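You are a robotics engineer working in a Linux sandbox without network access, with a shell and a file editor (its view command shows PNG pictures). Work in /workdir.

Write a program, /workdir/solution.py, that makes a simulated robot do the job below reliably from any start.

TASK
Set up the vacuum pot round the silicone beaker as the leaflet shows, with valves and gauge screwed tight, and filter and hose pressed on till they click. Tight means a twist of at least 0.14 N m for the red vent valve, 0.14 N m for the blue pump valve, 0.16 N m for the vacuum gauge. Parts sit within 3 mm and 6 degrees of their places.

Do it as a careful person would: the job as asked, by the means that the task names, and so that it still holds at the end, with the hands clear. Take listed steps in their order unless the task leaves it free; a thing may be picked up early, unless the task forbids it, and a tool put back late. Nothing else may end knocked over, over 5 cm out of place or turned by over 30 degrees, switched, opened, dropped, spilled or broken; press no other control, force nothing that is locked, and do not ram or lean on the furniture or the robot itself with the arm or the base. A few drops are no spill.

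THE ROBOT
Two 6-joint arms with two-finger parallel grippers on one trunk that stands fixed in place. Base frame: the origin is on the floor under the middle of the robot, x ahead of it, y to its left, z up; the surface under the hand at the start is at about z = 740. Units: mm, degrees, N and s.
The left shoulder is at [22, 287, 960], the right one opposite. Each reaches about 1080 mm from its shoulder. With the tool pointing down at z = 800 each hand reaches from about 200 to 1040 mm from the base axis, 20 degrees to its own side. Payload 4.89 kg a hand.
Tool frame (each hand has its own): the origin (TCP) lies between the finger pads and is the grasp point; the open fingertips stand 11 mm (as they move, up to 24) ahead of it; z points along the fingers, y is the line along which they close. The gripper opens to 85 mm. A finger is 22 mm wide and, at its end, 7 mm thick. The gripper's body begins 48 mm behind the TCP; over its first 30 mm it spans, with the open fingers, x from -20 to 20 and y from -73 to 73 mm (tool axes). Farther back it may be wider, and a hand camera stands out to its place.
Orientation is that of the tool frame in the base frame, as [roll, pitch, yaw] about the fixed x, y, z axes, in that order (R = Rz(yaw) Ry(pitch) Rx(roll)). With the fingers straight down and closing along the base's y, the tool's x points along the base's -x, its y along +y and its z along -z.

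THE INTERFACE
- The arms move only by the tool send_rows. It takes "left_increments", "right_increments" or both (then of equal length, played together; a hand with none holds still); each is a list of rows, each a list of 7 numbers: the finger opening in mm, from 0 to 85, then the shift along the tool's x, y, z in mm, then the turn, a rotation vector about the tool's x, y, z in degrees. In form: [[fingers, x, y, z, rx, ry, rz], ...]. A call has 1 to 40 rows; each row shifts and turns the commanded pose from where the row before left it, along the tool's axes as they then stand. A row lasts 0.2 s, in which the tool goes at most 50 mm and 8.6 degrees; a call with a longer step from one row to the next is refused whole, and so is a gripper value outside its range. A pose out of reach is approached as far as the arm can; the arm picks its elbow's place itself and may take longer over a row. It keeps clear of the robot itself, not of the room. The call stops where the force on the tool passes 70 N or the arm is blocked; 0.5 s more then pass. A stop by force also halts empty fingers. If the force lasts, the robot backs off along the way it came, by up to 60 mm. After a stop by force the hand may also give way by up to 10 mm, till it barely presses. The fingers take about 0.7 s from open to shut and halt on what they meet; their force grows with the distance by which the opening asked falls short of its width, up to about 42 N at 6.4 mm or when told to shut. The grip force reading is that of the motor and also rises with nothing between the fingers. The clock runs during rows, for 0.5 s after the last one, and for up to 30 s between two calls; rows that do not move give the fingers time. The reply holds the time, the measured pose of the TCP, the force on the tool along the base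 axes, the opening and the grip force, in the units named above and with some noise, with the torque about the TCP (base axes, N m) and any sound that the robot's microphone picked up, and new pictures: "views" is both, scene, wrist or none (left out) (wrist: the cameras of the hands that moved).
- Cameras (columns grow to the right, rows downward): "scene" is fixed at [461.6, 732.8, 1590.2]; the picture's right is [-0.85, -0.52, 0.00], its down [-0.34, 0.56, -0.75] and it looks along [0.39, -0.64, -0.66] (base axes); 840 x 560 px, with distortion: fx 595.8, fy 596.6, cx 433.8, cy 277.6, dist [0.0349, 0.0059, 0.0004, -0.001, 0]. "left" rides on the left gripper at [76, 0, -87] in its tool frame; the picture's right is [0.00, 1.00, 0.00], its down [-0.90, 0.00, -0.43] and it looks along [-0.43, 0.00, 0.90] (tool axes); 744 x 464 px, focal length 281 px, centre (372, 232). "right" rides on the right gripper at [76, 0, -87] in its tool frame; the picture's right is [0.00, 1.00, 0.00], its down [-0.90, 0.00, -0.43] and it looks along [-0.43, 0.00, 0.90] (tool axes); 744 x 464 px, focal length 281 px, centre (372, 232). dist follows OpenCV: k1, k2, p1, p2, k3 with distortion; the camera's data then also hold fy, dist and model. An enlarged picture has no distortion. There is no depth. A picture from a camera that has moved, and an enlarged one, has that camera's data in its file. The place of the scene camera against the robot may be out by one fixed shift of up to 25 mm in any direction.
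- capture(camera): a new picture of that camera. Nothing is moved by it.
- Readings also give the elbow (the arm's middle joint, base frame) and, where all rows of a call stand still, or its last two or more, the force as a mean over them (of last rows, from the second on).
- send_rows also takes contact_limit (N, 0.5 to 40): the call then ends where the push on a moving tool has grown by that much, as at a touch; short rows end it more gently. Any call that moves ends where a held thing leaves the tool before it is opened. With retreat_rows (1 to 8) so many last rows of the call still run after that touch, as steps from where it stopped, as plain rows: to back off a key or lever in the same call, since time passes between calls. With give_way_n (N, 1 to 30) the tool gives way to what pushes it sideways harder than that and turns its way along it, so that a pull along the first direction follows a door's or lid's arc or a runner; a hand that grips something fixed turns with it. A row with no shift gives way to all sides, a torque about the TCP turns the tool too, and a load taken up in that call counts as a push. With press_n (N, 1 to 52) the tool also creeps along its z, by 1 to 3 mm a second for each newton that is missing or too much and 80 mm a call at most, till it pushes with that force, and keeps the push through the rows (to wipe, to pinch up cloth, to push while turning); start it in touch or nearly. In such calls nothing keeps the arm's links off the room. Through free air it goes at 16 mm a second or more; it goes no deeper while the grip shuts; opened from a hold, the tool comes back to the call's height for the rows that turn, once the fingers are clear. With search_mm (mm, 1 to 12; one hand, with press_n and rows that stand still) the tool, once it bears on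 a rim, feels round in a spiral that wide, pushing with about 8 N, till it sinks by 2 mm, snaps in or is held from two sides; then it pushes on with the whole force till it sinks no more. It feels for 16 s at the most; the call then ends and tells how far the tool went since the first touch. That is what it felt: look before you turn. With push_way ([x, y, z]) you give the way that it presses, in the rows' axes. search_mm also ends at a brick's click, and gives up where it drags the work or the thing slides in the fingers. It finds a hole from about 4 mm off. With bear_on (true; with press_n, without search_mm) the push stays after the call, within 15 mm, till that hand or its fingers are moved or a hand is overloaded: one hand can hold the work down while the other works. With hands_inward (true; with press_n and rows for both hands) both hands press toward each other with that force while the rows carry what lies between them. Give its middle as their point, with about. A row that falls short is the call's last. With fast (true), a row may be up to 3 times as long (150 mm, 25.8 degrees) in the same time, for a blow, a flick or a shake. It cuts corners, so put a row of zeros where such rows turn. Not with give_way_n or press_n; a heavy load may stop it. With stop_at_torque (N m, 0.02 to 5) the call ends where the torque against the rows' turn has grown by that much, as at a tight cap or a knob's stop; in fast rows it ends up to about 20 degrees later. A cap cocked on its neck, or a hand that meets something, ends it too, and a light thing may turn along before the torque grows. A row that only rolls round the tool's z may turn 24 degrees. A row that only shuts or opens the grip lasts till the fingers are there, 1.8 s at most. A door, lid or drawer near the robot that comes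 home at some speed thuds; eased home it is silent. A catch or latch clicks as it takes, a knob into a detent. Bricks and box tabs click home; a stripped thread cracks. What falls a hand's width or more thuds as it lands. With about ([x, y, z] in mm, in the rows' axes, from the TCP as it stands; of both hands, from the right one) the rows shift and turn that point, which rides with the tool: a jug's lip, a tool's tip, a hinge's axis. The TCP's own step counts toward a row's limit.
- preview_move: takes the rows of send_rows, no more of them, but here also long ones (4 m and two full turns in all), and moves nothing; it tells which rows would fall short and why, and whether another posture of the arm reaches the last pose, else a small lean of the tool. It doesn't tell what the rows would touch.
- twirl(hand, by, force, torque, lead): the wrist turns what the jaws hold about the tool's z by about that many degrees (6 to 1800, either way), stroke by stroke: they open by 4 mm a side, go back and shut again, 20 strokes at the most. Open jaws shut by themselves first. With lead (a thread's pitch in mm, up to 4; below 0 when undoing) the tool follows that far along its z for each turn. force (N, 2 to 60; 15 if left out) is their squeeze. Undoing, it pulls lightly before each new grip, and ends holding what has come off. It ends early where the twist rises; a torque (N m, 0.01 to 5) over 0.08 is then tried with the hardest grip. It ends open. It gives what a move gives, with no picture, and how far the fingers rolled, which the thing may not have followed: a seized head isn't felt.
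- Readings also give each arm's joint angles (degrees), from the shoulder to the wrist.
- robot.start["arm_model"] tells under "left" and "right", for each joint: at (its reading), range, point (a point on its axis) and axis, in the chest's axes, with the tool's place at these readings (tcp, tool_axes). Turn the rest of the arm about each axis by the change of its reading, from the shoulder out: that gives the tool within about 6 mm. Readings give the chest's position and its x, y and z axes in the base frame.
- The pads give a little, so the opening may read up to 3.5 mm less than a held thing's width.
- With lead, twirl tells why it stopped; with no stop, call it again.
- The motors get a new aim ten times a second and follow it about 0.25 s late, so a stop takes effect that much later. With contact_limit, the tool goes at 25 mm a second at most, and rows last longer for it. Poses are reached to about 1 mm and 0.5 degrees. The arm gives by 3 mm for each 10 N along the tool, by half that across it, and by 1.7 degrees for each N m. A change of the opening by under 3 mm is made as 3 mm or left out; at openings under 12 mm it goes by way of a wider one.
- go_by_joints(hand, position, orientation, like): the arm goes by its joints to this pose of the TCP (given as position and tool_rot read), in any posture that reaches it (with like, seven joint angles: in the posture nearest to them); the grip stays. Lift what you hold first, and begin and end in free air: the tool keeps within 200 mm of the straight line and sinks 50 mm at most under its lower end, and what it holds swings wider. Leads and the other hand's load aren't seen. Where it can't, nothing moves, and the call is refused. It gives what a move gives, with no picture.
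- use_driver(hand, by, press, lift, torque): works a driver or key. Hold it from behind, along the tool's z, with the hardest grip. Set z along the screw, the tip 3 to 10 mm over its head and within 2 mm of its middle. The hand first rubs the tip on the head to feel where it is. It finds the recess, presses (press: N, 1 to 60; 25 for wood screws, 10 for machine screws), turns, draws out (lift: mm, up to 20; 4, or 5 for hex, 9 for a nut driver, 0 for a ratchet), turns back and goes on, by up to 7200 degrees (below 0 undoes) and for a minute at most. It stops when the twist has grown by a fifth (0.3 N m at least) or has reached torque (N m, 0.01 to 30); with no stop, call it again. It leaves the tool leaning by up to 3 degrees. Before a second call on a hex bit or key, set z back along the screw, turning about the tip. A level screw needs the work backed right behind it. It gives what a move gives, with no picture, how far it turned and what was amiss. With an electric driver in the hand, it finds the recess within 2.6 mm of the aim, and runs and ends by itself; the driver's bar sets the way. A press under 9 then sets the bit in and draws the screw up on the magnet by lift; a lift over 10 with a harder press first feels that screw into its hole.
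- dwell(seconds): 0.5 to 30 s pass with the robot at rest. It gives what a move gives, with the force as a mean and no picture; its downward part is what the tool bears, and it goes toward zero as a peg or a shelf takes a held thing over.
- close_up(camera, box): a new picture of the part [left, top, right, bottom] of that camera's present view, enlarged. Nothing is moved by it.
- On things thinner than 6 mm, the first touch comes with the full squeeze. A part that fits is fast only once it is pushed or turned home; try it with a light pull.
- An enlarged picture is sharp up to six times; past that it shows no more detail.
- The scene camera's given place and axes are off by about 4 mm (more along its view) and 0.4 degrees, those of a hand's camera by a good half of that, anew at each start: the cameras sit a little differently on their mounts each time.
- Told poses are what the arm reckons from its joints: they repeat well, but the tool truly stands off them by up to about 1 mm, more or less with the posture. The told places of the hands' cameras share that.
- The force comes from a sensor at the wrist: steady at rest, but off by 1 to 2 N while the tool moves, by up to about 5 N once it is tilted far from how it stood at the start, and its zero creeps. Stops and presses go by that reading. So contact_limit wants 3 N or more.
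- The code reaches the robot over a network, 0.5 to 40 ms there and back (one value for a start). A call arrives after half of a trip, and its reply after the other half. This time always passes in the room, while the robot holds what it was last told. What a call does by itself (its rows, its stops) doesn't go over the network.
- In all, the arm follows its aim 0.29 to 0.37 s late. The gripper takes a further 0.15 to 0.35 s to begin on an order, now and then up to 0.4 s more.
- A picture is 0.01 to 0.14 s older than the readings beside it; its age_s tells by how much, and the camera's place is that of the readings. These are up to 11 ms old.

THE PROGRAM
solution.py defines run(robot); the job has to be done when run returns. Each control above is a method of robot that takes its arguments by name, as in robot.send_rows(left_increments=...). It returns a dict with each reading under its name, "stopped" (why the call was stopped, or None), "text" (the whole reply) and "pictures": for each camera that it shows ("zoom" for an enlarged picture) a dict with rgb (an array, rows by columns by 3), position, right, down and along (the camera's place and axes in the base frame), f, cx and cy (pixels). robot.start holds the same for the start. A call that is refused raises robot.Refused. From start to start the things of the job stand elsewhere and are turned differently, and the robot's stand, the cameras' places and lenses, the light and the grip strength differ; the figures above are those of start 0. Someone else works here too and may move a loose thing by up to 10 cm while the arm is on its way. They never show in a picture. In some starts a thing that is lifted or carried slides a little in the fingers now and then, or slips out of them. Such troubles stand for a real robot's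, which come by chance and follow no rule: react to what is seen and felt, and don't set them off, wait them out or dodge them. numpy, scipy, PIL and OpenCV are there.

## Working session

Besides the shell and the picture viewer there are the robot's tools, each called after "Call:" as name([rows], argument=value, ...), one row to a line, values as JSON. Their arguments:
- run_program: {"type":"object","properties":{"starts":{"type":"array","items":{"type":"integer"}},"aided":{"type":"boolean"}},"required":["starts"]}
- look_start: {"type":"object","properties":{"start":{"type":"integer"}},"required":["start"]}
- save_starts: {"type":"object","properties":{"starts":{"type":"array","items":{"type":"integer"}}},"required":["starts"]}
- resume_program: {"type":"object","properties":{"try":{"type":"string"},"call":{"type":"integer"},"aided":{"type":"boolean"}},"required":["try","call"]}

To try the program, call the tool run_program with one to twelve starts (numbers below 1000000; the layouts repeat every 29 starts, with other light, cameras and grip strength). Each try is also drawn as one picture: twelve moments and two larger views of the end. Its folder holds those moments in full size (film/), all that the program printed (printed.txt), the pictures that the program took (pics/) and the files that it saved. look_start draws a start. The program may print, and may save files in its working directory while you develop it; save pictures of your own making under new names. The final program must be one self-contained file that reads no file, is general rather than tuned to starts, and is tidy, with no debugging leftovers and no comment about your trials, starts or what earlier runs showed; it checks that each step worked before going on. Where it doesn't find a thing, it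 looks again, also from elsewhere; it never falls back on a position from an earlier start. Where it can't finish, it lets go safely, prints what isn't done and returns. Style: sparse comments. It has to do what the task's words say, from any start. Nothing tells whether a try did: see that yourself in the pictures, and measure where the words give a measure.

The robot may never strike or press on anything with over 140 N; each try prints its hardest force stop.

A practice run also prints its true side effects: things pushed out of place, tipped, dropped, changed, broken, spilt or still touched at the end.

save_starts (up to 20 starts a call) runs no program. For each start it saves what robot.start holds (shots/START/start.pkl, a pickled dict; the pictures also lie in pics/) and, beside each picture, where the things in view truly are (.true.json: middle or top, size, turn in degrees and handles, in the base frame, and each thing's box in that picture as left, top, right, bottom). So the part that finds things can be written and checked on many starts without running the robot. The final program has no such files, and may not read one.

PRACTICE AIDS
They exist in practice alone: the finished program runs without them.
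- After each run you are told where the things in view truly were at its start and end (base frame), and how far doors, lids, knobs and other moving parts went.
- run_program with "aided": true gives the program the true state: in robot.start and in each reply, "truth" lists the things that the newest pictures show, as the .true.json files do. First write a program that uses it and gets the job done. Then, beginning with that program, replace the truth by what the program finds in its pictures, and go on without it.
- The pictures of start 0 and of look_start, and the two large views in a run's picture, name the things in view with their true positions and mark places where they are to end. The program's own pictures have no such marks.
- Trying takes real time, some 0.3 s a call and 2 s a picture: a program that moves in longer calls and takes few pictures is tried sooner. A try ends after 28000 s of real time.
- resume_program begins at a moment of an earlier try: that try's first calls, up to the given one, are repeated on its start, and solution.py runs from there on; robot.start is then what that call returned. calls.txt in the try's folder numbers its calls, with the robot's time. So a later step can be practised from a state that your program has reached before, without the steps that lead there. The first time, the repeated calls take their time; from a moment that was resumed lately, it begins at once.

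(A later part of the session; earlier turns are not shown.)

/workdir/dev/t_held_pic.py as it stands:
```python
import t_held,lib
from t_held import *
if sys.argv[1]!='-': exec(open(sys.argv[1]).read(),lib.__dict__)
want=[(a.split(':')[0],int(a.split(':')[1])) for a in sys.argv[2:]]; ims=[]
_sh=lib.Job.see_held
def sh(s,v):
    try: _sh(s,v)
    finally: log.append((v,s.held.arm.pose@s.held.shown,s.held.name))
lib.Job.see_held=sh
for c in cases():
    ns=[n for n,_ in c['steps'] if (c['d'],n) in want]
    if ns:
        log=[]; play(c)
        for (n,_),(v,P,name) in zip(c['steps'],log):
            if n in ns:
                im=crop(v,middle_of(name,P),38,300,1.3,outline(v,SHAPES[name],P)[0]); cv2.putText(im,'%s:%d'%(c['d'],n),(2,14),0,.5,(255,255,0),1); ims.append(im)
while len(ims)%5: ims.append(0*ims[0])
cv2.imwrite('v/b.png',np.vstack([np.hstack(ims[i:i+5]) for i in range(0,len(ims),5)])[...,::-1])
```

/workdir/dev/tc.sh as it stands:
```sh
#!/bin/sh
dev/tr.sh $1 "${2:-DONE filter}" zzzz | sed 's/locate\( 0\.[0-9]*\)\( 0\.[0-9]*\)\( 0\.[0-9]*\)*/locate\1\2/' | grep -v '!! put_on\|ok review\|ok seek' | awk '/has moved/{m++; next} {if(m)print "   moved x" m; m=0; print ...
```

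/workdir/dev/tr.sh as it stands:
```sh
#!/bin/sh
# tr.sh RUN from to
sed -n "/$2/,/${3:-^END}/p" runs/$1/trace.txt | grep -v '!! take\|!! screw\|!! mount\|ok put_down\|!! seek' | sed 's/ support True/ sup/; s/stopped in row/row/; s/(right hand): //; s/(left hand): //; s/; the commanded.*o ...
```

Call:
run_program(starts=[290,291,292,293,294,295,296,297,298,299,300,301], aided=true)

```text
start 290: the program ran to its end; ended at 906 s after 437 calls; force stops 0; side effects: none; picture: runs/052_start290/film.png
truly, at the start (base frame, mm): vacuum pot middle [787.0, 30.0, 929.0], turned -93.0 degrees; silicone beaker middle [634.0, 115.0, 918.0], turned 71.0 degrees; rubber gasket middle [940.0, 270.0, 887.0], turned -90.0 degrees; acrylic lid middle [713.0, 384.0, 899.0], turned -22.0 degrees; red vent valve middle [940.0, -144.0, 891.0], turned 129.0 degrees; blue pump valve middle [616.0, -77.0, 891.0], turned -62.0 degrees; vacuum gauge middle [893.0, -247.0, 897.0], turned 138.0 degrees; air filter middle [719.0, -234.0, 887.0], turned 106.0 degrees; blue hose coupler middle [766.0, -228.0, 886.0], turned 166.0 degrees; gauge block middle [855.0, -170.0, 885.0], turned -90.0 degrees
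truly, at the end (base frame, mm): vacuum pot middle [787.0, 30.0, 929.0], turned -93.0 degrees; silicone beaker middle [788.0, 30.0, 926.0], turned 71.0 degrees; rubber gasket middle [787.0, 28.0, 982.0], turned -91.0 degrees; acrylic lid middle [786.0, 26.0, 1005.0], turned -93.0 degrees; red vent valve middle [789.0, 86.0, 1029.0], turned -164.0 degrees; blue pump valve middle [783.0, -34.0, 1029.0], turned -161.0 degrees; vacuum gauge middle [786.0, 26.0, 1038.0], turned 149.0 degrees; air filter middle [789.0, 86.0, 1059.0], turned -179.0 degrees; blue hose coupler middle [789.0, -33.0, 1059.0], turned -85.0 degrees
red valve: the red valve now lies where it is easier to take

start 291: the program ran to its end; ended at 880 s after 450 calls; force stops 0; side effects: none; picture: runs/052_start291/film.png
truly, at the start (base frame, mm): vacuum pot middle [652.0, 29.0, 929.0], turned -94.0 degrees; silicone beaker middle [695.0, -183.0, 918.0], turned 8.0 degrees; rubber gasket middle [880.0, 325.0, 887.0], turned -91.0 degrees; acrylic lid middle [667.0, 313.0, 899.0], turned -97.0 degrees; red vent valve middle [735.0, -248.0, 891.0], turned 177.0 degrees; blue pump valve middle [598.0, -200.0, 891.0], turned 153.0 degrees; vacuum gauge middle [929.0, -165.0, 897.0], turned -57.0 degrees; air filter middle [872.0, -280.0, 887.0], turned -145.0 degrees; blue hose coupler middle [858.0, -42.0, 896.0], turned -10.0 degrees; gauge block middle [805.0, -170.0, 885.0], turned -90.0 degrees
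truly, at the end (base frame, mm): vacuum pot middle [652.0, 29.0, 929.0], turned -94.0 degrees; silicone beaker middle [652.0, 29.0, 926.0], turned 8.0 degrees; rubber gasket middle [653.0, 29.0, 982.0], turned -90.0 degrees; acrylic lid middle [655.0, 30.0, 1005.0], turned -92.0 degrees; red vent valve middle [657.0, 90.0, 1029.0], turned -160.0 degrees; blue pump valve middle [652.0, -30.0, 1029.0], turned -174.0 degrees; vacuum gauge middle [655.0, 30.0, 1038.0], turned -65.0 degrees; air filter middle [657.0, 90.0, 1059.0], turned 166.0 degrees; blue hose coupler middle [657.0, -27.0, 1059.0], turned -62.0 degrees

start 292: the program ran to its end; ended at 916 s after 468 calls; force stops 0; side effects: none; picture: runs/052_start292/film.png
truly, at the start (base frame, mm): vacuum pot middle [792.0, 34.0, 929.0], turned -90.0 degrees; silicone beaker middle [638.0, -177.0, 918.0], turned -96.0 degrees; rubber gasket middle [940.0, 270.0, 887.0], turned -90.0 degrees; acrylic lid middle [707.0, 338.0, 899.0], turned -145.0 degrees; red vent valve middle [712.0, -257.0, 891.0], turned -87.0 degrees; blue pump valve middle [978.0, -198.0, 891.0], turned 176.0 degrees; vacuum gauge middle [654.0, 24.0, 897.0], turned -105.0 degrees; air filter middle [633.0, -60.0, 887.0], turned -108.0 degrees; blue hose coupler middle [814.0, -261.0, 887.0], turned -135.0 degrees; gauge block middle [855.0, -170.0, 885.0], turned -90.0 degrees
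truly, at the end (base frame, mm): vacuum pot middle [792.0, 34.0, 929.0], turned -90.0 degrees; silicone beaker middle [792.0, 35.0, 926.0], turned -96.0 degrees; rubber gasket middle [792.0, 34.0, 982.0], turned -90.0 degrees; acrylic lid middle [791.0, 33.0, 1005.0], turned -93.0 degrees; red vent valve middle [795.0, 93.0, 1029.0], turned -104.0 degrees; blue pump valve middle [788.0, -26.0, 1029.0], turned -150.0 degrees; vacuum gauge middle [791.0, 33.0, 1038.0], turned -98.0 degrees; air filter middle [795.0, 93.0, 1059.0], turned 174.0 degrees; blue hose coupler middle [793.0, -27.0, 1059.0], turned -99.0 degrees
blue valve: the blue valve now lies where it is easier to take
filter: the filter is gone from its place
coupler: the coupler has moved

start 293: the program ran to its end; ended at 1463 s after 915 calls; force stops 0; side effects: none; picture: runs/052_start293/film.png
truly, at the start (base frame, mm): vacuum pot middle [735.0, 8.0, 929.0], turned -166.0 degrees; silicone beaker middle [652.0, -176.0, 918.0], turned -173.0 degrees; rubber gasket middle [935.0, 290.0, 887.0], turned -87.0 degrees; acrylic lid middle [705.0, 304.0, 899.0], turned 1.0 degrees; red vent valve middle [648.0, -256.0, 891.0], turned 167.0 degrees; blue pump valve middle [1023.0, -75.0, 891.0], turned 129.0 degrees; vacuum gauge middle [751.0, -224.0, 897.0], turned 124.0 degrees; air filter middle [891.0, -252.0, 887.0], turned 157.0 degrees; blue hose coupler middle [921.0, -196.0, 887.0], turned 114.0 degrees
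truly, at the end (base frame, mm): vacuum pot middle [735.0, 8.0, 929.0], turned -166.0 degrees; silicone beaker middle [736.0, 7.0, 926.0], turned -173.0 degrees; rubber gasket middle [735.0, 9.0, 982.0], turned -86.0 degrees; acrylic lid middle [736.0, 10.0, 1005.0], turned 16.0 degrees; red vent valve middle [678.0, -6.0, 1029.0], turned -171.0 degrees; blue pump valve middle [794.0, 27.0, 1029.0], turned -143.0 degrees; vacuum gauge middle [736.0, 10.0, 1038.0], turned 135.0 degrees; blue hose coupler middle [743.0, 128.0, 892.0], turned -115.0 degrees
blue valve: the blue valve now lies where it is easier to take
coupler: the coupler has come off
coupler: the grip on the coupler has the wrong width
coupler: the grip on the coupler has the wrong width
coupler: the coupler has moved
coupler: the coupler has moved
coupler: the coupler has moved
coupler: the coupler has moved
coupler: the coupler has moved
coupler: the coupler has moved
coupler: the coupler has moved
coupler: the coupler has moved
coupler: the coupler has moved
coupler: the coupler has moved
coupler: the coupler has moved
coupler: the coupler has moved
coupler: the coupler has moved
coupler: the coupler has moved
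coupler: the coupler has moved
coupler: the coupler has moved
coupler: the coupler has moved
coupler: the coupler has moved
coupler: the coupler has moved
Stopped, as the coupler has moved. Not done: coupler.

start 294: the program ran to its end; ended at 946 s after 447 calls; force stops 0; side effects: none; picture: runs/052_start294/film.png
truly, at the start (base frame, mm): vacuum pot middle [743.0, 59.0, 929.0], turned -94.0 degrees; silicone beaker middle [584.0, -144.0, 918.0], turned -142.0 degrees; rubber gasket middle [890.0, 320.0, 887.0], turned -90.0 degrees; acrylic lid middle [668.0, 437.0, 899.0], turned 98.0 degrees; red vent valve middle [756.0, -207.0, 891.0], turned 160.0 degrees; blue pump valve middle [604.0, -1.0, 891.0], turned -78.0 degrees; vacuum gauge middle [922.0, -97.0, 897.0], turned 26.0 degrees; air filter middle [673.0, -194.0, 887.0], turned -94.0 degrees; blue hose coupler middle [672.0, -124.0, 887.0], turned 166.0 degrees; gauge block middle [805.0, -120.0, 885.0], turned -90.0 degrees; blue vacuum hose middle [836.0, -25.0, 901.0]
truly, at the end (base frame, mm): vacuum pot middle [743.0, 59.0, 929.0], turned -94.0 degrees; silicone beaker middle [744.0, 59.0, 926.0], turned -142.0 degrees; rubber gasket middle [744.0, 60.0, 982.0], turned -90.0 degrees; acrylic lid middle [743.0, 59.0, 1005.0], turned -96.0 degrees; red vent valve middle [749.0, 119.0, 1029.0], turned -106.0 degrees; blue pump valve middle [736.0, 0.0, 1029.0], turned 40.0 degrees; vacuum gauge middle [743.0, 59.0, 1038.0], turned 52.0 degrees; air filter middle [749.0, 119.0, 1059.0], turned 166.0 degrees; blue hose coupler middle [741.0, 2.0, 1059.0], turned -68.0 degrees
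blue valve: the blue valve now lies where it is easier to take
blue valve: the blue valve has moved

start 295: the program ran to its end; ended at 2322 s after 2592 calls; force stops 0; side effects: none; picture: runs/052_start295/film.png
truly, at the start (base frame, mm): vacuum pot middle [655.0, 30.0, 929.0], turned -89.0 degrees; silicone beaker middle [809.0, -69.0, 918.0], turned 138.0 degrees; rubber gasket middle [859.0, 377.0, 887.0], turned 102.0 degrees; acrylic lid middle [624.0, 370.0, 899.0], turned 178.0 degrees; red vent valve middle [740.0, 212.0, 891.0], turned 131.0 degrees; blue pump valve middle [609.0, -211.0, 891.0], turned -152.0 degrees; vacuum gauge middle [941.0, -84.0, 897.0], turned 35.0 degrees; air filter middle [939.0, -186.0, 887.0], turned 69.0 degrees; blue hose coupler middle [827.0, 46.0, 887.0], turned 8.0 degrees
truly, at the end (base frame, mm): vacuum pot middle [655.0, 30.0, 929.0], turned -89.0 degrees; silicone beaker middle [656.0, 31.0, 926.0], turned 119.0 degrees; rubber gasket middle [654.0, 31.0, 982.0], turned 101.0 degrees; acrylic lid middle [654.0, 31.0, 1005.0], turned 89.0 degrees; red vent valve middle [653.0, -29.0, 1029.0], turned 111.0 degrees; blue pump valve middle [572.0, -492.0, 753.0], turned 72.0 degrees; vacuum gauge middle [941.0, -84.0, 897.0], turned 35.0 degrees; air filter middle [939.0, -186.0, 887.0], turned 69.0 degrees; blue hose coupler middle [827.0, 46.0, 887.0], turned 8.0 degrees
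beaker: the beaker has met something on its way down
blue valve: the right arm stopped: stopped in row 6 (right hand): the held thing left the tool; the commanded pose is now the measured one
blue valve: the grip on the blue valve has the wrong width
blue valve: the blue valve is gone from its place
blue valve: the blue valve is gone from its place
blue valve: the blue valve is gone from its place
blue valve: the blue valve is gone from its place
blue valve: the blue valve is gone from its place
blue valve: the blue valve is gone from its place
blue valve: the blue valve is gone from its place
blue valve: the blue valve is gone from its place
blue valve: the blue valve is gone from its place
blue valve: the blue valve is gone from its place
blue valve: the blue valve is gone from its place
blue valve: the blue valve is gone from its place
blue valve: the blue valve is gone from its place
blue valve: the blue valve is gone from its place
blue valve: the blue valve is gone from its place
blue valve: the blue valve is gone from its place
blue valve: the blue valve is gone from its place
blue valve: the blue valve is gone from its place
blue valve: the blue valve is gone from its place
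blue valve: the blue valve is gone from its place
blue valve: the blue valve is gone from its place
Stopped, as the blue valve is gone from its place. Not done: blue valve, gauge, filter, coupler.

start 296: the program ran to its end; ended at 964 s after 480 calls; force stops 0; side effects: none; picture: runs/052_start296/film.png
truly, at the start (base frame, mm): vacuum pot middle [663.0, 104.0, 929.0], turned 179.0 degrees; silicone beaker middle [635.0, -45.0, 918.0], turned 35.0 degrees; rubber gasket middle [870.0, 352.0, 887.0], turned -88.0 degrees; acrylic lid middle [633.0, 328.0, 899.0], turned -26.0 degrees; red vent valve middle [604.0, -195.0, 891.0], turned -148.0 degrees; blue pump valve middle [538.0, -108.0, 891.0], turned -34.0 degrees; vacuum gauge middle [625.0, -127.0, 897.0], turned 6.0 degrees; air filter middle [766.0, -40.0, 887.0], turned 170.0 degrees; blue hose coupler middle [922.0, -41.0, 887.0], turned -12.0 degrees; gauge block middle [805.0, -120.0, 885.0], turned -90.0 degrees
truly, at the end (base frame, mm): vacuum pot middle [663.0, 104.0, 929.0], turned 179.0 degrees; silicone beaker middle [663.0, 105.0, 926.0], turned 35.0 degrees; rubber gasket middle [664.0, 104.0, 982.0], turned -88.0 degrees; acrylic lid middle [665.0, 105.0, 1005.0], turned -1.0 degrees; red vent valve middle [605.0, 106.0, 1029.0], turned -102.0 degrees; blue pump valve middle [725.0, 105.0, 1029.0], turned -78.0 degrees; vacuum gauge middle [665.0, 105.0, 1038.0], turned 16.0 degrees; air filter middle [605.0, 106.0, 1059.0], turned -104.0 degrees; blue hose coupler middle [729.0, 109.0, 1059.0], turned -37.0 degrees
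beaker: the beaker has moved
blue valve: the blue valve doesn't show as it should in the fingers
coupler: the coupler now lies where it is easier to take

start 297: the program ran to its end; ended at 848 s after 409 calls; force stops 0; side effects: none; picture: runs/052_start297/film.png
truly, at the start (base frame, mm): vacuum pot middle [651.0, 28.0, 929.0], turned 20.0 degrees; silicone beaker middle [713.0, -190.0, 918.0], turned -90.0 degrees; rubber gasket middle [890.0, 270.0, 887.0], turned -90.0 degrees; acrylic lid middle [665.0, 296.0, 899.0], turned -106.0 degrees; red vent valve middle [567.0, -266.0, 891.0], turned 140.0 degrees; blue pump valve middle [627.0, -174.0, 891.0], turned 82.0 degrees; vacuum gauge middle [965.0, -186.0, 897.0], turned 165.0 degrees; air filter middle [833.0, 29.0, 887.0], turned -142.0 degrees; blue hose coupler middle [842.0, -254.0, 887.0], turned -145.0 degrees
truly, at the end (base frame, mm): vacuum pot middle [651.0, 28.0, 929.0], turned 20.0 degrees; silicone beaker middle [652.0, 29.0, 926.0], turned -90.0 degrees; rubber gasket middle [651.0, 29.0, 982.0], turned -88.0 degrees; acrylic lid middle [653.0, 29.0, 1005.0], turned 19.0 degrees; red vent valve middle [596.0, 9.0, 1029.0], turned -173.0 degrees; blue pump valve middle [710.0, 48.0, 1029.0], turned -176.0 degrees; vacuum gauge middle [653.0, 29.0, 1038.0], turned -154.0 degrees; air filter middle [596.0, 9.0, 1059.0], turned -39.0 degrees; blue hose coupler middle [715.0, 48.0, 1059.0], turned -86.0 degrees; long mould wall middle [756.0, -530.0, 777.0], turned 0.0 degrees; bark pattern middle [616.0, -540.0, 749.0], turned -84.0 degrees

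start 298: the program ran to its end; ended at 1210 s after 649 calls; force stops 0; side effects: none; picture: runs/052_start298/film.png
truly, at the start (base frame, mm): vacuum pot middle [812.0, 23.0, 929.0], turned -89.0 degrees; silicone beaker middle [611.0, -84.0, 918.0], turned -145.0 degrees; rubber gasket middle [927.0, 279.0, 887.0], turned -89.0 degrees; acrylic lid middle [707.0, 328.0, 899.0], turned -101.0 degrees; red vent valve middle [666.0, 157.0, 891.0], turned -99.0 degrees; blue pump valve middle [977.0, -171.0, 891.0], turned -138.0 degrees; vacuum gauge middle [670.0, 11.0, 897.0], turned 84.0 degrees; air filter middle [764.0, -223.0, 887.0], turned -88.0 degrees; blue hose coupler middle [780.0, -148.0, 887.0], turned -152.0 degrees; gauge block middle [855.0, -170.0, 885.0], turned -90.0 degrees
truly, at the end (base frame, mm): vacuum pot middle [812.0, 23.0, 929.0], turned -90.0 degrees; silicone beaker middle [812.0, 24.0, 926.0], turned -145.0 degrees; rubber gasket middle [813.0, 24.0, 982.0], turned -88.0 degrees; acrylic lid middle [812.0, 24.0, 1005.0], turned -91.0 degrees; red vent valve middle [813.0, 84.0, 1029.0], turned -173.0 degrees; blue pump valve middle [810.0, -36.0, 1029.0], turned -171.0 degrees; vacuum gauge middle [812.0, 24.0, 1038.0], turned 100.0 degrees; air filter middle [813.0, 84.0, 1059.0], turned 167.0 degrees; blue hose coupler middle [815.0, -35.0, 1059.0], turned -73.0 degrees
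blue valve: the blue valve now lies where it is easier to take

start 299: the program ran to its end; ended at 1142 s after 577 calls; force stops 0; side effects: none; picture: runs/052_start299/film.png
truly, at the start (base frame, mm): vacuum pot middle [775.0, 30.0, 929.0], turned -90.0 degrees; silicone beaker middle [641.0, -236.0, 918.0], turned 56.0 degrees; rubber gasket middle [935.0, 277.0, 887.0], turned -87.0 degrees; acrylic lid middle [688.0, 327.0, 899.0], turned 116.0 degrees; red vent valve middle [786.0, -186.0, 891.0], turned -151.0 degrees; blue pump valve middle [654.0, -43.0, 891.0], turned -99.0 degrees; vacuum gauge middle [716.0, -134.0, 897.0], turned -67.0 degrees; air filter middle [775.0, -117.0, 887.0], turned 101.0 degrees; blue hose coupler middle [753.0, -252.0, 887.0], turned 61.0 degrees
truly, at the end (base frame, mm): vacuum pot middle [775.0, 30.0, 929.0], turned -90.0 degrees; silicone beaker middle [775.0, 30.0, 926.0], turned 58.0 degrees; rubber gasket middle [776.0, 29.0, 982.0], turned -87.0 degrees; acrylic lid middle [776.0, 28.0, 1005.0], turned -92.0 degrees; red vent valve middle [778.0, 88.0, 1029.0], turned -174.0 degrees; blue pump valve middle [774.0, -32.0, 1029.0], turned -92.0 degrees; vacuum gauge middle [776.0, 28.0, 1038.0], turned -53.0 degrees; air filter middle [778.0, 88.0, 1059.0], turned -91.0 degrees; blue hose coupler middle [770.0, -36.0, 1059.0], turned 135.0 degrees
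blue valve: the blue valve now lies where it is easier to take
blue valve: the blue valve has moved
filter: the filter now lies where it is easier to take
filter: the filter has moved
filter: the filter has left the fingers
coupler: the coupler hasn't clicked
coupler: the coupler hasn't clicked
coupler: the coupler hasn't clicked
coupler: the coupler has come off

start 300: the program ran to its end; ended at 914 s after 450 calls; force stops 0; side effects: none; picture: runs/052_start300/film.png
truly, at the start (base frame, mm): vacuum pot middle [687.0, 171.0, 929.0], turned 71.0 degrees; silicone beaker middle [999.0, -142.0, 918.0], turned 154.0 degrees; rubber gasket middle [930.0, 324.0, 887.0], turned -86.0 degrees; acrylic lid middle [704.0, 437.0, 899.0], turned 85.0 degrees; red vent valve middle [688.0, -221.0, 891.0], turned -48.0 degrees; blue pump valve middle [861.0, 32.0, 892.0], turned -130.0 degrees; vacuum gauge middle [711.0, -55.0, 897.0], turned 149.0 degrees; air filter middle [634.0, -42.0, 887.0], turned -172.0 degrees; blue hose coupler middle [876.0, -204.0, 887.0], turned -46.0 degrees; gauge block middle [855.0, -120.0, 885.0], turned -90.0 degrees
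truly, at the end (base frame, mm): vacuum pot middle [687.0, 171.0, 929.0], turned 71.0 degrees; silicone beaker middle [687.0, 171.0, 926.0], turned 166.0 degrees; rubber gasket middle [687.0, 170.0, 982.0], turned -87.0 degrees; acrylic lid middle [686.0, 169.0, 1005.0], turned -113.0 degrees; red vent valve middle [710.0, 224.0, 1029.0], turned -101.0 degrees; blue pump valve middle [663.0, 113.0, 1029.0], turned -168.0 degrees; vacuum gauge middle [686.0, 169.0, 1038.0], turned 153.0 degrees; air filter middle [710.0, 224.0, 1059.0], turned 62.0 degrees; blue hose coupler middle [668.0, 114.0, 1059.0], turned -80.0 degrees
blue valve: the blue valve now lies where it is easier to take

start 301: the program ran to its end; ended at 928 s after 472 calls; force stops 0; side effects: none; picture: runs/052_start301/film.png
truly, at the start (base frame, mm): vacuum pot middle [670.0, 39.0, 929.0], turned 95.0 degrees; silicone beaker middle [666.0, -156.0, 918.0], turned 73.0 degrees; rubber gasket middle [890.0, 270.0, 887.0], turned -90.0 degrees; acrylic lid middle [642.0, 311.0, 899.0], turned 130.0 degrees; red vent valve middle [816.0, -258.0, 891.0], turned -173.0 degrees; blue pump valve middle [586.0, -250.0, 891.0], turned -177.0 degrees; vacuum gauge middle [933.0, -109.0, 897.0], turned -98.0 degrees; air filter middle [909.0, 11.0, 887.0], turned 92.0 degrees; blue hose coupler middle [890.0, -242.0, 887.0], turned 130.0 degrees; gauge block middle [805.0, -170.0, 885.0], turned -90.0 degrees
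truly, at the end (base frame, mm): vacuum pot middle [670.0, 39.0, 929.0], turned 95.0 degrees; silicone beaker middle [671.0, 38.0, 926.0], turned 73.0 degrees; rubber gasket middle [671.0, 39.0, 982.0], turned -89.0 degrees; acrylic lid middle [670.0, 39.0, 1005.0], turned -85.0 degrees; red vent valve middle [665.0, 99.0, 1029.0], turned 168.0 degrees; blue pump valve middle [676.0, -20.0, 1029.0], turned -163.0 degrees; vacuum gauge middle [670.0, 39.0, 1038.0], turned -77.0 degrees; air filter middle [665.0, 99.0, 1059.0], turned 179.0 degrees; blue hose coupler middle [680.0, -23.0, 1059.0], turned -121.0 degrees
coupler: no clear way for the right arm
```

```bash
cd /workdir; bash dev/tc.sh 052_start293 | cut -c1-220 | head -40; echo; bash dev/tc.sh 052_start299 | cut -c1-220; echo;  bash dev/tc.sh 052_start301 | cut -c1-220
```

```text
[397 796] DONE filter cpu 70
[401 801] locate 0.74 0.74 by [-1. -0.5 0.1] coupler [ 919.4 -191.6 886.9] yaw 25 tilt 90.3 TRUE [921, -196] 878.0 y114 t90
[403 801] HANDOVER at [ 794. -171. 1025.1] barb 5 taker lean 52 tw 90 lo 1.2 seat barb 106
[403 801] PLAN coupler right 6.3 w 18.7 32 pick lean 15 tw -155 hi place lean 51 tw -75 hi yaw 5
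[407 809] locate 0.72 0.70 by [-0.6 0.4 0.1] coupler [ 918.8 -191.1 887. ] yaw 25 tilt 90.7 TRUE [921, -196] 878.0 y114 t90
[411 817] took 0.67 shown 0.67 [ 0. -0. -0.] 0.0 w 18.6 coupler [ 919.3 -190.3 887. ] yaw 24 tilt 90.7 TRUE [922, -196] 907.0 y111 t90 F [-0.1 -0.9 -0.7]
[414 823] held 0.67 [0.7 0.7 0.2] 0.3 coupler [ 791.1 -156.8 1025.2] yaw 104 tilt 54.1 TRUE [797, -156] 1016.0 y-100 t54
[424 843] held 0.63 [-0.8 -0.1 -0.6] 0.1 coupler [ 791.3 -157.3 1024.9] yaw 104 tilt 54.2 TRUE [797, -156] 1016.0 y-101 t54
[424 843] ok hand_over None
[429 855] held 0.47 [8.4 0.7 5.2] 3.0 SLID coupler [ 795.7 19.9 1109.2] yaw 103 tilt 2.9 TRUE [795, 29] 1106.0 y7 t33
[429 855] sup 0.73 0.58 by [-0.3 -2.6 -0.3] seat [ 793.2 25.3 1042.1] blue valve [ 793.2 25.3 1002.4] yaw 0 TRUE [793, 25] 1002.0 y-144 t0
[433 860] held 0.50 [ 0.1 -0. 0.1] 0.1 coupler [ 792.8 25.1 1065.4] yaw 106 tilt 0.2 TRUE [792, 34] 1063.0 y7 t30
[433 860] sup 0.66 0.53 by [-0. 0. 0.1] seat [ 793.2 25.4 1042.3] blue valve [ 793.2 25.4 1002.6] yaw 0 TRUE [793, 25] 1002.0 y-144 t0
 [-7.1 -1.6 8.8] [-0.1 0.5 9. ] [ 0.8 -1.8 10. ] [-0.7 3.1 5.3]
[446 885] pushed False [-1.4 5.6 -1.3] F [ 0.4 -2.1 -4. ]
[449 889] STROKE coupler left 1 lean 12 tw 120 hi
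[452 892] sup 0.75 0.61 by [ 0.4 -0.8 -0.6] seat [ 793.5 24.6 1041.7] blue valve [ 793.5 24.6 1002. ] yaw 0 TRUE [794, 26] 1002.0 y-144 t0
[455 901] !! press the coupler has come off
[488 929] locate 0.50 0.50 by [5.8 5.2 0.1] coupler [ 788.1 23.7 1041.8] yaw -27 TRUE [743, 128
[490 929] PLAN coupler right 3.1 w 18.7 34 pick lean 30 tw 153 hi place lean 30 tw 165 hi yaw -15
[498 945] locate 0.53 0.53 by [ 0.5 3.2 -0.1] coupler [ 788.6 26.9 1041.6] yaw 6 TRUE [743, 128] 873.0 y-115 t67
[534 987] locate 0.50 0.50 by [ 6.1 5.7 -0.2] coupler [ 788.8 25.2 1041.5] yaw -24 TRUE [743, 1
[536 987] PLAN coupler right 3.0 w 18.7 34 pick lean 30 tw 156 hi place lean 30 tw 165 hi yaw -15
[545 1002] locate 0.52 0.52 by [ 0.2 1.9 -0.3] coupler [ 789. 27.1 1041.2] yaw 5 TRUE [743, 128] 873.0 y-115 t67
   moved x1
[575 1042] locate 0.51 0.49 by [0.4 1.2 0.1] coupler [ 790. 25.9 1041.2] yaw 54 TRUE [743, 128] 873.0 y-115 t6
[577 1042] PLAN coupler right 2.9 w 18.7 34 pick lean 15 tw -126 hi place lean 15 tw -135 hi yaw 45
   moved x1
[605 1065] locate 0.50 0.50 by [ 0.1 1. -0.1] coup
[607 1065] PLAN coupler SHUNT [757. 195.1 886.8] left 25.9 w 35.3 51.3 pick lean 45 tw 119 lo place lean 45 tw 164 lo yaw -16
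   moved x2
[642 1111] locate 0.49 0.49 by [-0.6 0.7 -0.1] cou
[644 1111] PLAN coupler SHUNT [757. 195.1 887.1] left 26.1 w 35.3 51.3 pick lean 45 tw 119 lo place lean 45 tw 164 lo yaw -16
   moved x2
[680 1156] locate 0.46 0.47 by [ 0.
[682 1156] PLAN coupler SHUNT [757.5 194.9 886.8] left 27.9 w 35.3 51.3 pick lean 45 tw 120 lo place lean 45 tw 165 lo yaw -15
   moved x2
[716 1208] locate 0.51 0.50 by [0.9 0. 0. ] coupler [742.5 133. 8
[718 1208] PLAN coupler SHUNT [757. 195.1 886.8] left 27.4 w 35.3 51.3 pick lean 45 tw 119 lo place lean 45 tw 164 lo yaw -16
   moved x2

[436 920] DONE filter cpu 91
[440 927] locate 0.71 0.71 by [ 1.1 2.4 -0. ] coupler [ 755.7 -247.7 886.9] yaw -29 tilt 90.3 TRUE [753, -252] 878.0 y61 t90
[442 927] PLAN coupler right 3.4 w 18.7 25.7 pick lean 46 tw -39 hi place lean 45 tw -82 lo yaw -3
[446 933] locate 0.68 0.68 by [-0.7 0.9 -0.1] coupler [ 755. -246.7 886.8] yaw -29 tilt 90.1 TRUE [753, -252] 878.0 y61 t90
[450 941] took 0.69 shown 0.69 [ 0. 0. -0.] 0.0 w 18.3 coupler [ 755.1 -246.9 886.8] yaw -28 tilt 90.1 TRUE [752, -252] 907.0 y49 t90 F [-0.7 0.9 -3. ]
[453 951] held 0.42 [-1.8 -0.1 -1.8] 0.0 SLID coupler [ 771.7 -29.6 1115.3] yaw -2 tilt 0.2 TRUE [776, -29] 1109.0 y-95 t17
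[453 951] sup 0.72 0.47 by [-1.1 0.3 -0.6] seat [ 771.7 -29.1 1041.7] blue valve [ 771.7 -29.1 1002. ] yaw -1 TRUE [773, -31] 1002.0 y-92 t0
[457 957] held 0.40 [-0. 0.1 -0. ] 0.0 coupler [ 772.4 -29.1 1065.2] yaw -2 TRUE [777, -28] 1059.0 y-95 t17
[457 957] sup 0.58 0.56 by [ 0.5 0.5 -0.5] seat [ 772.1 -28.6 1041.2] blue valve [ 772.1 -28.6 1001.5] yaw -1 TRUE [773, -31] 1002.0 y-92 t0
 [-7.5 -1.8 17.8] [-0.4 1. 13.6]
[463 970] > right ['row 11 touch'] F [ 1. 0. -1.2] w 17.9
[465 975] > right ['row 15 touch'] F [-0.3 0.4 -0.3] w 17.6
[466 976] pushed False [-0. 0.7 9.2] F [ 0.8 -0.3 -3.9]
[469 979] STROKE coupler right 1 lean 12 tw -96 hi
[472 989] sup 0.62 0.30 by [ 0.4 -2.3 -0.3] seat [ 772.6 -30.9 1041. ] blue valve [ 772.6 -30.9 1001.3] yaw -1 TRUE [773, -31] 1002.0 y-93 t0
[474 997] > right ['row 27 touch'] F [-0.1 -0.8 1.8] w 0.0
[479 1001] sup 0.61 0.31 by [ 0.2 -0.1 0.1] seat [ 772.8 -31. 1041.1] blue valve [ 772.8 -31. 1001.4] yaw -1 TRUE [773, -31] 1002.0 y-93 t0
[479 1001] inspect 0.61 0.31 0.44 0.44 off [-1.3 1.6 2.7] coupler [ 771.5 -29.4 1043.8] yaw -4 TRUE [778, -28] 1045.0 y-105 t15
[479 1001] !! press the coupler hasn't clicked
[479 1001] STROKE coupler left 1 lean 12 tw 128 hi
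[484 1010] sup 0.74 0.37 by [ 0.3 0.3 -0.1] seat [ 773.1 -30.7 1041. ] blue valve [ 773.1 -30.7 1001.3] yaw -1 TRUE [773, -31] 1002.0 y-93 t0
[486 1018] > left ['row 27 touch'] F [ 1.1 -1.4 2.6] w 0.0
[491 1023] sup 0.73 0.44 by [ 0. -0.3 0.8] seat [ 773.1 -31.1 1041.7] blue valve [ 773.1 -31.1 1002. ] yaw -1 TRUE [773, -31] 1002.0 y-93 t0
[491 1023] inspect 0.73 0.44 0.47 0.47 off [-0.7 1. 1.7] coupler [ 772.4 -30.1 1043.5] yaw -7 TRUE [779, -30] 1046.0 y-113 t12
[491 1023] !! press the coupler hasn't clicked
[491 1023] STROKE coupler left 1 lean 12 tw 128 hi
[494 1027] sup 0.75 0.33 by [-0.1 0.3 -1. ] seat [ 773. -30.8 1040.8] blue valve [ 773. -30.8 1001.1] yaw -1 TRUE [773, -31] 1002.0 y-93 t0
[496 1034] > left ['row 26 touch'] F [ 0.7 -1.3 2.2] w 0.0
[501 1039] sup 0.71 0.40 by [ 0.3 -0.2 0.6] seat [ 773.3 -31. 1041.4] blue valve [ 773.3 -31. 1001.7] yaw -1 TRUE [773, -31] 1002.0 y-93 t0
[501 1039] inspect 0.71 0.40 0.55 0.61 off [3. 3.5 3.2] coupler [ 776.3 -27.5 1044.6] yaw -35 TRUE [779, -32] 1045.0 y-122 t9
[501 1039] !! press the coupler hasn't clicked
[501 1039] STROKE coupler right 1 lean 12 tw -120 hi
[506 1049] sup 0.59 0.39 by [ 0.8 1.2 -1.2] seat [ 774.1 -29.8 1040.2] blue valve [ 774.1 -29.8 1000.5] yaw -1 TRUE [773, -31] 1002.0 y-93 t0
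[509 1058] !! press the coupler has come off
[536 1074] locate 0.69 0.69 by [-0.5 -0.1 0. ] coupler [ 775.5 -33.6 1040.2] yaw -143 TRUE [770, -35] 1044.0 y129 t6
[538 1074] PLAN coupler right 3.5 w 18.7 34 pick lean 15 tw -143 hi place lean 15 tw -77 hi yaw -77
[542 1078] locate 0.60 0.60 by [-0.1 0.4 0. ] coupler [ 775.4 -33.2 1040.3] yaw -144 TRUE [770, -35] 1044.0 y128 t6
[546 1086] took 0.61 shown 0.61 [-0.2 0. -0.1] 0.1 w 18.7 coupler [ 771.8 -34. 1040.3] yaw -147 TRUE [770, -37] 1074.0 y124 t2 F [ 1.4 1. -2.1]
[549 1090] held 0.58 [-0. -0.2 -0. ] 0.0 coupler [ 773.6 -29.6 1109.7] yaw -77 tilt 0.1 TRUE [774, -33] 1114.0 y-167 t2
[549 1090] sup 0.65 0.57 by [ 0.1 -0.8 1.3] seat [ 774.2 -30.7 1041.5] blue valve [ 774.2 -30.7 1001.8] yaw -1 TRUE [774, -32] 1002.0 y-92 t0
[553 1096] held 0.58 [-0.1 -0.2 -0.1] 0.0 coupler [ 774.8 -30.3 1064.9] yaw -77 tilt 0.1 TRUE [775, -33] 1069.0 y-167 t2
[553 1096] sup 0.50 0.32 by [ 0.3 -0.1 0.1] seat [ 774.5 -30.8 1041.7] blue valve [ 774.5 -30.8 1002. ] yaw -0 TRUE [774, -32] 1002.0 y-92 t0
 [6.3 1.4 8.6] [ 0.1 -0.2 8.7] [-1.2 1.1 8.6] [ 0.2 -3.7 4.2]
[566 1122] pushed False [ 0.1 -3.9 -3.1] F [ 0.4 0.5 -1.1]
[569 1126] STROKE coupler right 1 lean 25 tw -88 hi
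[572 1128] sup 0.65 0.24 by [ 0.3 -0.1 -0.6] seat [ 774.8 -30.9 1041. ] blue valve [ 774.8 -30.9 1001.3] yaw -0 TRUE [774, -32] 1002.0 y-92 t0
[574 1136] > right ['heard: snap'] F [-4.7 2.4 27.3] w 0.0
[575 1138] ok press None
[575 1138] DONE coupler cpu 119
[577 1142] END cpu 119

[386 784] DONE filter cpu 66
[392 793] locate 0.76 0.75 by [ 0.6 -0.8 -0.1] coupler [ 886.5 -238.5 885.9] yaw 41 tilt 89.7 TRUE [890, -242] 878.0 y130 t90
[394 793] PLAN coupler right 4.4 w 18.7 25.7 pick lean 10 tw -49 hi place lean 90 tw -60 hi yaw 6
[398 798] locate 0.72 0.71 by [-0.3 -0.6 0.3] coupler [ 886.2 -239.1 886.2] yaw 40 tilt 89.9 TRUE [890, -242] 878.0 y130 t90
[402 806] took 0.71 shown 0.71 [ 0. 0. -0.] 0.0 w 18.4 coupler [ 885.9 -239.3 886.2] yaw 40 tilt 90.0 TRUE [890, -243] 907.0 y155 t90 F [-0.2 -0.4 -1.5]
[406 810] held 0.69 [ 0.4 -0.1 0. ] 0.1 coupler [ 886.1 -239.3 916.5] yaw 40 tilt 90.0 TRUE [890, -242] 908.0 y154 t90
 [ 194.9 -230.4 -154.4]
[420 829] locate 0.76 0.76 by [-0.1 -0.2 0.8] coupler [ 886.1 -238.7 886.7] yaw 40 tilt 89.7 TRUE [890, -243] 878.0 y130 t90
[422 829] HANDOVER at [ 751.5 -207.7 1093.5] barb -0 taker lean 58 tw 113 lo 1.8 seat barb 6
[422 829] PLAN coupler right 6.5 w 18.7 32 pick lean 30 tw -140 hi place lean 66 tw -80 hi yaw -0
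[426 838] locate 0.73 0.73 by [ 0.3 -0. -0.5] coupler [ 886.4 -238.8 886.2] yaw 39 tilt 89.9 TRUE [890, -243] 878.0 y130 t90
[430 845] took 0.66 shown 0.66 [ 0. 0.1 -0. ] 0.0 w 18.9 coupler [ 887. -239.5 886.2] yaw 40 tilt 89.9 TRUE [890, -243] 907.0 y127 t90 F [ 2.2 -1.1 -1.2]
[433 853] held 0.69 [ 0.3 -0.2 0.2] 0.1 coupler [ 749.1 -194.6 1093.8] yaw 100 tilt 53.3 TRUE [754, -194] 1086.0 y-88 t54
[443 874] held 0.68 [ 1.3 -1.1 1. ] 2.1 SLID coupler [ 748.9 -196.5 1093.6] yaw 97 tilt 53.3 TRUE [754, -194] 1086.0 y-88 t54
[443 874] ok hand_over None
[448 881] held 0.63 [-0.1 0.8 -0.5] 0.0 coupler [ 677.8 -20.6 1111.3] yaw 5 tilt 0.3 TRUE [683, -19] 1113.0 y-85 t2
[448 881] sup 0.78 0.70 by [-1.6 -0.3 -0.2] seat [ 675.7 -20.5 1040.6] blue valve [ 675.7 -20.5 1000.9] yaw 0 TRUE [677, -20] 1002.0 y-163 t0
[452 887] held 0.72 [0.1 0.9 0.3] 0.1 coupler [ 676.1 -20.3 1063.7] yaw 5 tilt 0.3 TRUE [681, -19] 1065.0 y-85 t2
[452 887] sup 0.70 0.57 by [0.7 0.1 0.2] seat [ 676.4 -20.3 1040.9] blue valve [ 676.4 -20.3 1001.2] yaw 0 TRUE [677, -20] 1002.0 y-163 t0
 [-0.7 6.5 12.8] [ 0.5 -0.7 9.1]
[461 907] pushed False [-1.2 -1.2 -0.2] F [ 2. -0.6 -0.9]
[464 911] STROKE coupler left 1 lean 0 tw -0 hi
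[467 914] sup 0.75 0.45 by [-2.3 -0.3 0.2] seat [ 674.2 -20.6 1041. ] blue valve [ 674.2 -20.6 1001.3] yaw -0 TRUE [675, -20] 1002.0 y-163 t0
[469 922] > left ['heard: snap'] F [-8.9 1.3 28.3] w 0.0
[470 924] ok press None
[470 924] DONE coupler cpu 81
[472 928] END cpu 81
```

```bash
cd /workdir; bash dev/tr.sh 052_start295 "DONE red valve" zzzz | cut -c1-240 | head -30; grep -n "beaker" runs/052_start295/trace.txt | head -12 | cut -c1-200
```

```text
[239 458] DONE red valve cpu 95
[239 458] PLAN blue valve right 1.0 w 26.8 42 pick lean 45 tw 28 hi place lean 45 tw -180 lo yaw 0
[244 470] locate 0.80 0.80 by [-0.4 -0.8 -0.2] blue valve [ 609.3 -210.7 890.4] yaw 29 tilt 89.7 TRUE [609, -211] 878.0 y-152 t90
[248 478] took 0.81 shown 0.81 [ 0. -0. 0.] 0.1 w 26.9 blue valve [ 609. -211.1 890.4] yaw 29 tilt 89.8 TRUE [609, -211] 908.0 y-61 t90 F [ 0.4 -0.3 -0.2]
[249 480] > right ['row 6 the held thing left the tool] F [ 0.3 -0.1 -0.1] w 0.0
[249 480] !! put_on the right arm stopped: row 6 the held thing left the tool; the commanded pose is now the measured one
[345 536] ok seek None
[350 545] ok review None
[350 545] PLAN blue valve left 0.7 w 26.8 42 pick lean 0 tw 90 hi place lean 0 tw 90 hi yaw 0
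[358 556] locate 0.35 0.35 0.19 0.14 by [ 0.6 -7.2 0.2] blue valve [656.1 86.2 997.9] yaw 0 TRUE [572, -492] 736.0 y72 t90
[363 566] !! put_on the grip on the blue valve has the wrong width
[374 569] ok review None
[374 569] PLAN blue valve left 0.7 w 26.8 42 pick lean 0 tw -75 hi place lean 0 tw -75 hi yaw 0
[385 580] !! locate the blue valve is gone from its place
[385 580] !! put_on the blue valve is gone from its place
[489 663] ok seek None
[489 663] PLAN blue valve left 0.7 w 26.8 42 pick lean 0 tw -105 hi place lean 0 tw -105 hi yaw 0
[496 672] !! locate the blue valve is gone from its place
[496 672] !! put_on the blue valve is gone from its place
[525 699] drift [ 2.9 -1. -0.4] [ 0. -0. 0.2]
[603 759] ok seek None
[603 759] PLAN blue valve left 0.7 w 26.8 42 pick lean 0 tw -90 hi place lean 0 tw -90 hi yaw 0
[612 768] !! locate the blue valve is gone from its place
[612 768] !! put_on the blue valve is gone from its place
[718 854] ok seek None
[718 854] PLAN blue valve left 0.7 w 26.8 42 pick lean 0 tw -90 hi place lean 0 tw -90 hi yaw 0
[727 862] !! locate the blue valve is gone from its place
[727 862] !! put_on the blue valve is gone from its place
[831 943] ok seek None
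[831 943] PLAN blue valve left 0.7 w 26.8 42 pick lean 0 tw -105 hi place lean 0 tw -105 hi yaw 0
8:[46 46]   0.67 beaker [809.  -68.9 877.4] yaw 0 tilt 0.0 TRUE [809.0, -69.0] 878.0 y138.0 t0
11:[46 46] PLAN beaker  right 0.7 w 55 72 pick lean 0 tw -0 hi place lean 0 tw -0 hi yaw 0
12:[49 54]   locate 0.57 0.57 by [-0.6  0.   1.5] beaker [808.4 -68.9 878.9] yaw 0 tilt 0.0 TRUE [809.0, -69.0] 878.0 y138.0 t0
13:[53 62]   took 0.56 shown 0.56 [-0.1 -0.1  0.3] 0.1 w 55.2 beaker [808.  -68.6 878.8] yaw 0 tilt 0.0 TRUE [809.0, -69.0] 907.0 y138.0 t0 F [ 0.1  0.  -0.9]
14:[56 68]   held 0.62 [-1.1 -0.2  0.4] 0.5  beaker [ 655.8   30.6 1009. ] yaw 0 tilt 0.0 TRUE [657.0, 30.0] 1008.0 y138.0 t0
17:[58 70]   !! put_on the beaker has met something on its way down
19:[87 142]   tumbled 170 0.63 beaker [654.3  29.5 886.2] yaw 1 tilt 0.0 TRUE [654.0, 30.0] 886.0 y119.0 t0
22:[92 156] PLAN beaker  left 0.7 w 55 72 pick lean 0 tw 46 hi place lean 0 tw 45 hi yaw 0
23:[95 162]   locate 0.68 0.68 by [-1.7 -1.8  2.3] beaker [654.   29.2 887.6] yaw 1 tilt 0.0 TRUE [654.0, 30.0] 886.0 y119.0 t0
24:[99 171]   took 0.65 shown 0.66 [ 1.4 -0.1 -0. ] 1.2 w 54.9 beaker [653.3  29.4 887.5] yaw 1 tilt 0.0 TRUE [654.0, 30.0] 915.0 y119.0 t0 F [ 0.9 -0.1 -1.4]
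25:[102 174]   held 0.57 [-2.3 -0.1  1. ] 1.2 SLID beaker [ 657.    31.8 1008.7] yaw -136 tilt 1.2 TRUE [656.0, 31.0] 1008.0 y118.0 t0
27:[106 181]   held 0.61 [ 1.5 -0.4 -0.9] 0.9 SLID beaker [654.4  29.6 904.5] yaw -0 tilt 0.6 TRUE [654.0, 30.0] 902.0 y118.0 t1
```

```bash
cd /workdir; export OMP_NUM_THREADS=1; python dev/t_held_pic.py - 052_start293:414 052_start293:424 052_start293:429 052_start293:433 052_start299:453 052_start299:457 052_start301:443 052_start301:448 052_start301:452 052_start299:549; sed -n '/^42[0-9] /,/^44[0-9] /p' runs/052_start293/rows.txt | cut -c1-200 | head -14;  sed -n '/^44[5-9] /,/^46[0-9] /p' runs/052_start299/rows.txt | cut -c1-200 | head -14
```

```text
420 r 1 g32 [0. 0. 0. 0. 0. 0.] | [ 792.7 -177.9 1043. ] [163.5 -50.9 109.6] F [-0.7 -0.6 -1.1] T [0.16, -0.06, -0.01] w 31.9 0.1
421 r 10 g32 [   0.    0. -110.    0.    0.    0.] | [ 790.7 -266.1 1109.2] [163.5 -50.9 109.6] F [-0.5  0.2 -1. ] T [0.1, -0.04, 0.0] w 31.9 0.0
422 r 2 g32 [0. 0. 0. 0. 0. 0.] | [ 790.5 -266.  1109.6] [163.5 -50.9 109.6] F [-0.6  0.2 -1.2] T [0.12, -0.04, -0.01] w 31.9 0.1
423 l 2 g0 [0. 0. 0. 0. 0. 0.] | [ 788.9 -135.  1052.3] [-128.3    5.2  175.5] F [ 1.2 -0.1 -2.6] T [-0.32, 0.1, -0.14] w 18.6 28.0
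425 r 8 g32 [-109.5 -197.6 -235.9    4.1  -27.6   11.6] | [ 600.5 -519.5 1201.8] [179.9 -24.9  90.2] F [ 0.2 -0.9 -0.2] T [0.13, 0.03, 0.04] w 31.9 0.1
426 r 2 g32 [0. 0. 0. 0. 0. 0.] | [ 600.8 -519.4 1201.7] [180.  -24.8  90.2] F [-0.3 -0.5 -0.7] T [0.1, -0.04, 0.01] w 31.9 0.0
427 l 32 g0 [ -96.1   20.4 -156.4  -44.4  -30.6 -103.1] | [ 793.2   31.4 1158.4] [179.9 -11.8 -74.5] F [ 0.7 -0.7 -1.6] T [-0.05, -0.08, -0.11] w 18.6 27.6
428 l 2 g0 [0. 0. 0. 0. 0. 0.] | [ 793.3   31.3 1158.2] [180.  -11.8 -74.6] F [ 1.  -0.8 -1.6] T [-0.04, -0.04, -0.11] w 18.6 27.7
430 l 2 g0 [-5.5  1.2  5.6  0.2 -2.9 -0.2] | [ 790.4   35.  1152.4] [-179.7   -9.1  -74.1] F [ 0.8 -0.8 -1.3] T [-0.03, -0.02, -0.1] w 18.6 27.6
431 l 8 g0 [-5.7  0.1 36.5  0.   0.   0. ] | [ 790.4   35.  1115.3] [-179.6   -9.1  -74.1] F [ 0.3 -0.9 -1.4] T [-0.03, -0.08, -0.08] w 18.6 28.2
432 l 2 g0 [0. 0. 0. 0. 0. 0.] | [ 790.5   35.  1114.9] [-179.7   -9.1  -74. ] F [ 0.1 -0.8 -1.5] T [-0.07, -0.05, -0.06] w 18.6 27.7
434 l 4 g0 [-0.1  6.4  0.  -0.2 -0.2  0.4] | [ 784.2   33.  1115.3] [-179.7   -8.7  -74.7] F [ 1.  -0.5 -1.5] T [-0.07, 0.01, -0.1] w 18.6 28.5
435 l 25 g0 [-4.5  0.1 28.7  0.   0.   0. ] | [ 783.9   33.4 1100.7] [-179.7   -8.7  -74.7] F [ 0.  -0.8  0.2] T [-0.01, -0.05, -0.08] w 18.6 27.9
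436 l 5 g0 [ 0.6 -7.  -3.9  0.   0.   0. ] | [ 790.6   34.9 1104.7] [-179.7   -8.7  -74.7] F [ 0.1 -1.  -1.5] T [0.0, -0.08, -0.07] w 18.6 27.1
447 r 18 g26 [ 0.8  0.2 50.9  0.2 -0.1 -0.3] | [ 755.5 -251.3  906.3] [166.1 -44.4 161.1] F [ 0.6 -0.2 -1.7] T [0.11, 0.13, 0.01] w 25.7 0.1
448 r 1 g0 [0. 0. 0. 0. 0. 0.] | [ 755.6 -251.3  906.7] [166.1 -43.9 161.1] F [ 0.1 -0.2 -1.1] T [0.04, 0.03, -0.01] w 18.3 34.0
450 r 4 g0 [ 20.9   5.2 -20.9   0.    0.    0. ] | [ 755.6 -251.   936.5] [166.1 -44.3 161.1] F [-0.7  0.9 -3. ] T [0.05, 0.04, -0.02] w 18.3 33.8
451 r 40 g0 [-210.4  112.2 -105.4    9.   -74.2 -124.2] | [ 777.7  -48.7 1133.1] [179.4  45.6 -72.5] F [ 0.2 -0.4 -1.9] T [0.0, 0.0, -0.09] w 17.9 33.9
452 r 2 g0 [0. 0. 0. 0. 0. 0.] | [ 777.9  -48.9 1132.8] [179.4  45.6 -72.6] F [ 0.4 -0.4 -1.6] T [-0.02, 0.01, -0.08] w 17.9 33.3
454 r 3 g0 [ 9.3 -0.2  9.8 -0.   0.1  0.2] | [ 778.4  -48.1 1118.9] [179.2  45.5 -72.8] F [ 0.1 -0.2 -2.3] T [0.04, 0.0, -0.07] w 17.9 33.7
455 r 8 g0 [26.4 -0.4 26.   0.   0.   0. ] | [ 778.6  -48.5 1082.8] [179.3  45.5 -72.7] F [ 0.4 -0.3 -1.9] T [0.02, 0.02, -0.04] w 17.9 33.8
456 r 2 g0 [0. 0. 0. 0. 0. 0.] | [ 778.6  -48.4 1082.7] [179.2  45.5 -72.7] F [ 0.5 -0.3 -1.9] T [0.01, 0.03, -0.02] w 17.9 33.9
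458 r 4 g0 [0.3 7.1 1.1 0.1 0.  0.1] | [ 771.5  -50.  1080.9] [179.2  45.5 -72.8] F [ 0.8  0.  -1.4] T [-0.07, 0.05, 0.01] w 17.9 34.1
459 r 25 g0 [20.7 -0.3 20.3  0.   0.   0. ] | [ 770.8  -49.7 1076.6] [179.3  45.5 -72.7] F [-0.7  0.3 -1.2] T [0.11, -0.05, -0.14] w 17.9 33.5
460 r 5 g0 [-2.8 -7.  -2.8  0.   0.   0. ] | [ 778.1  -47.9 1080.1] [179.2  45.5 -72.8] F [ 0.  -0.1 -2.3] T [0.03, -0.01, -0.08] w 17.9 33.8
```

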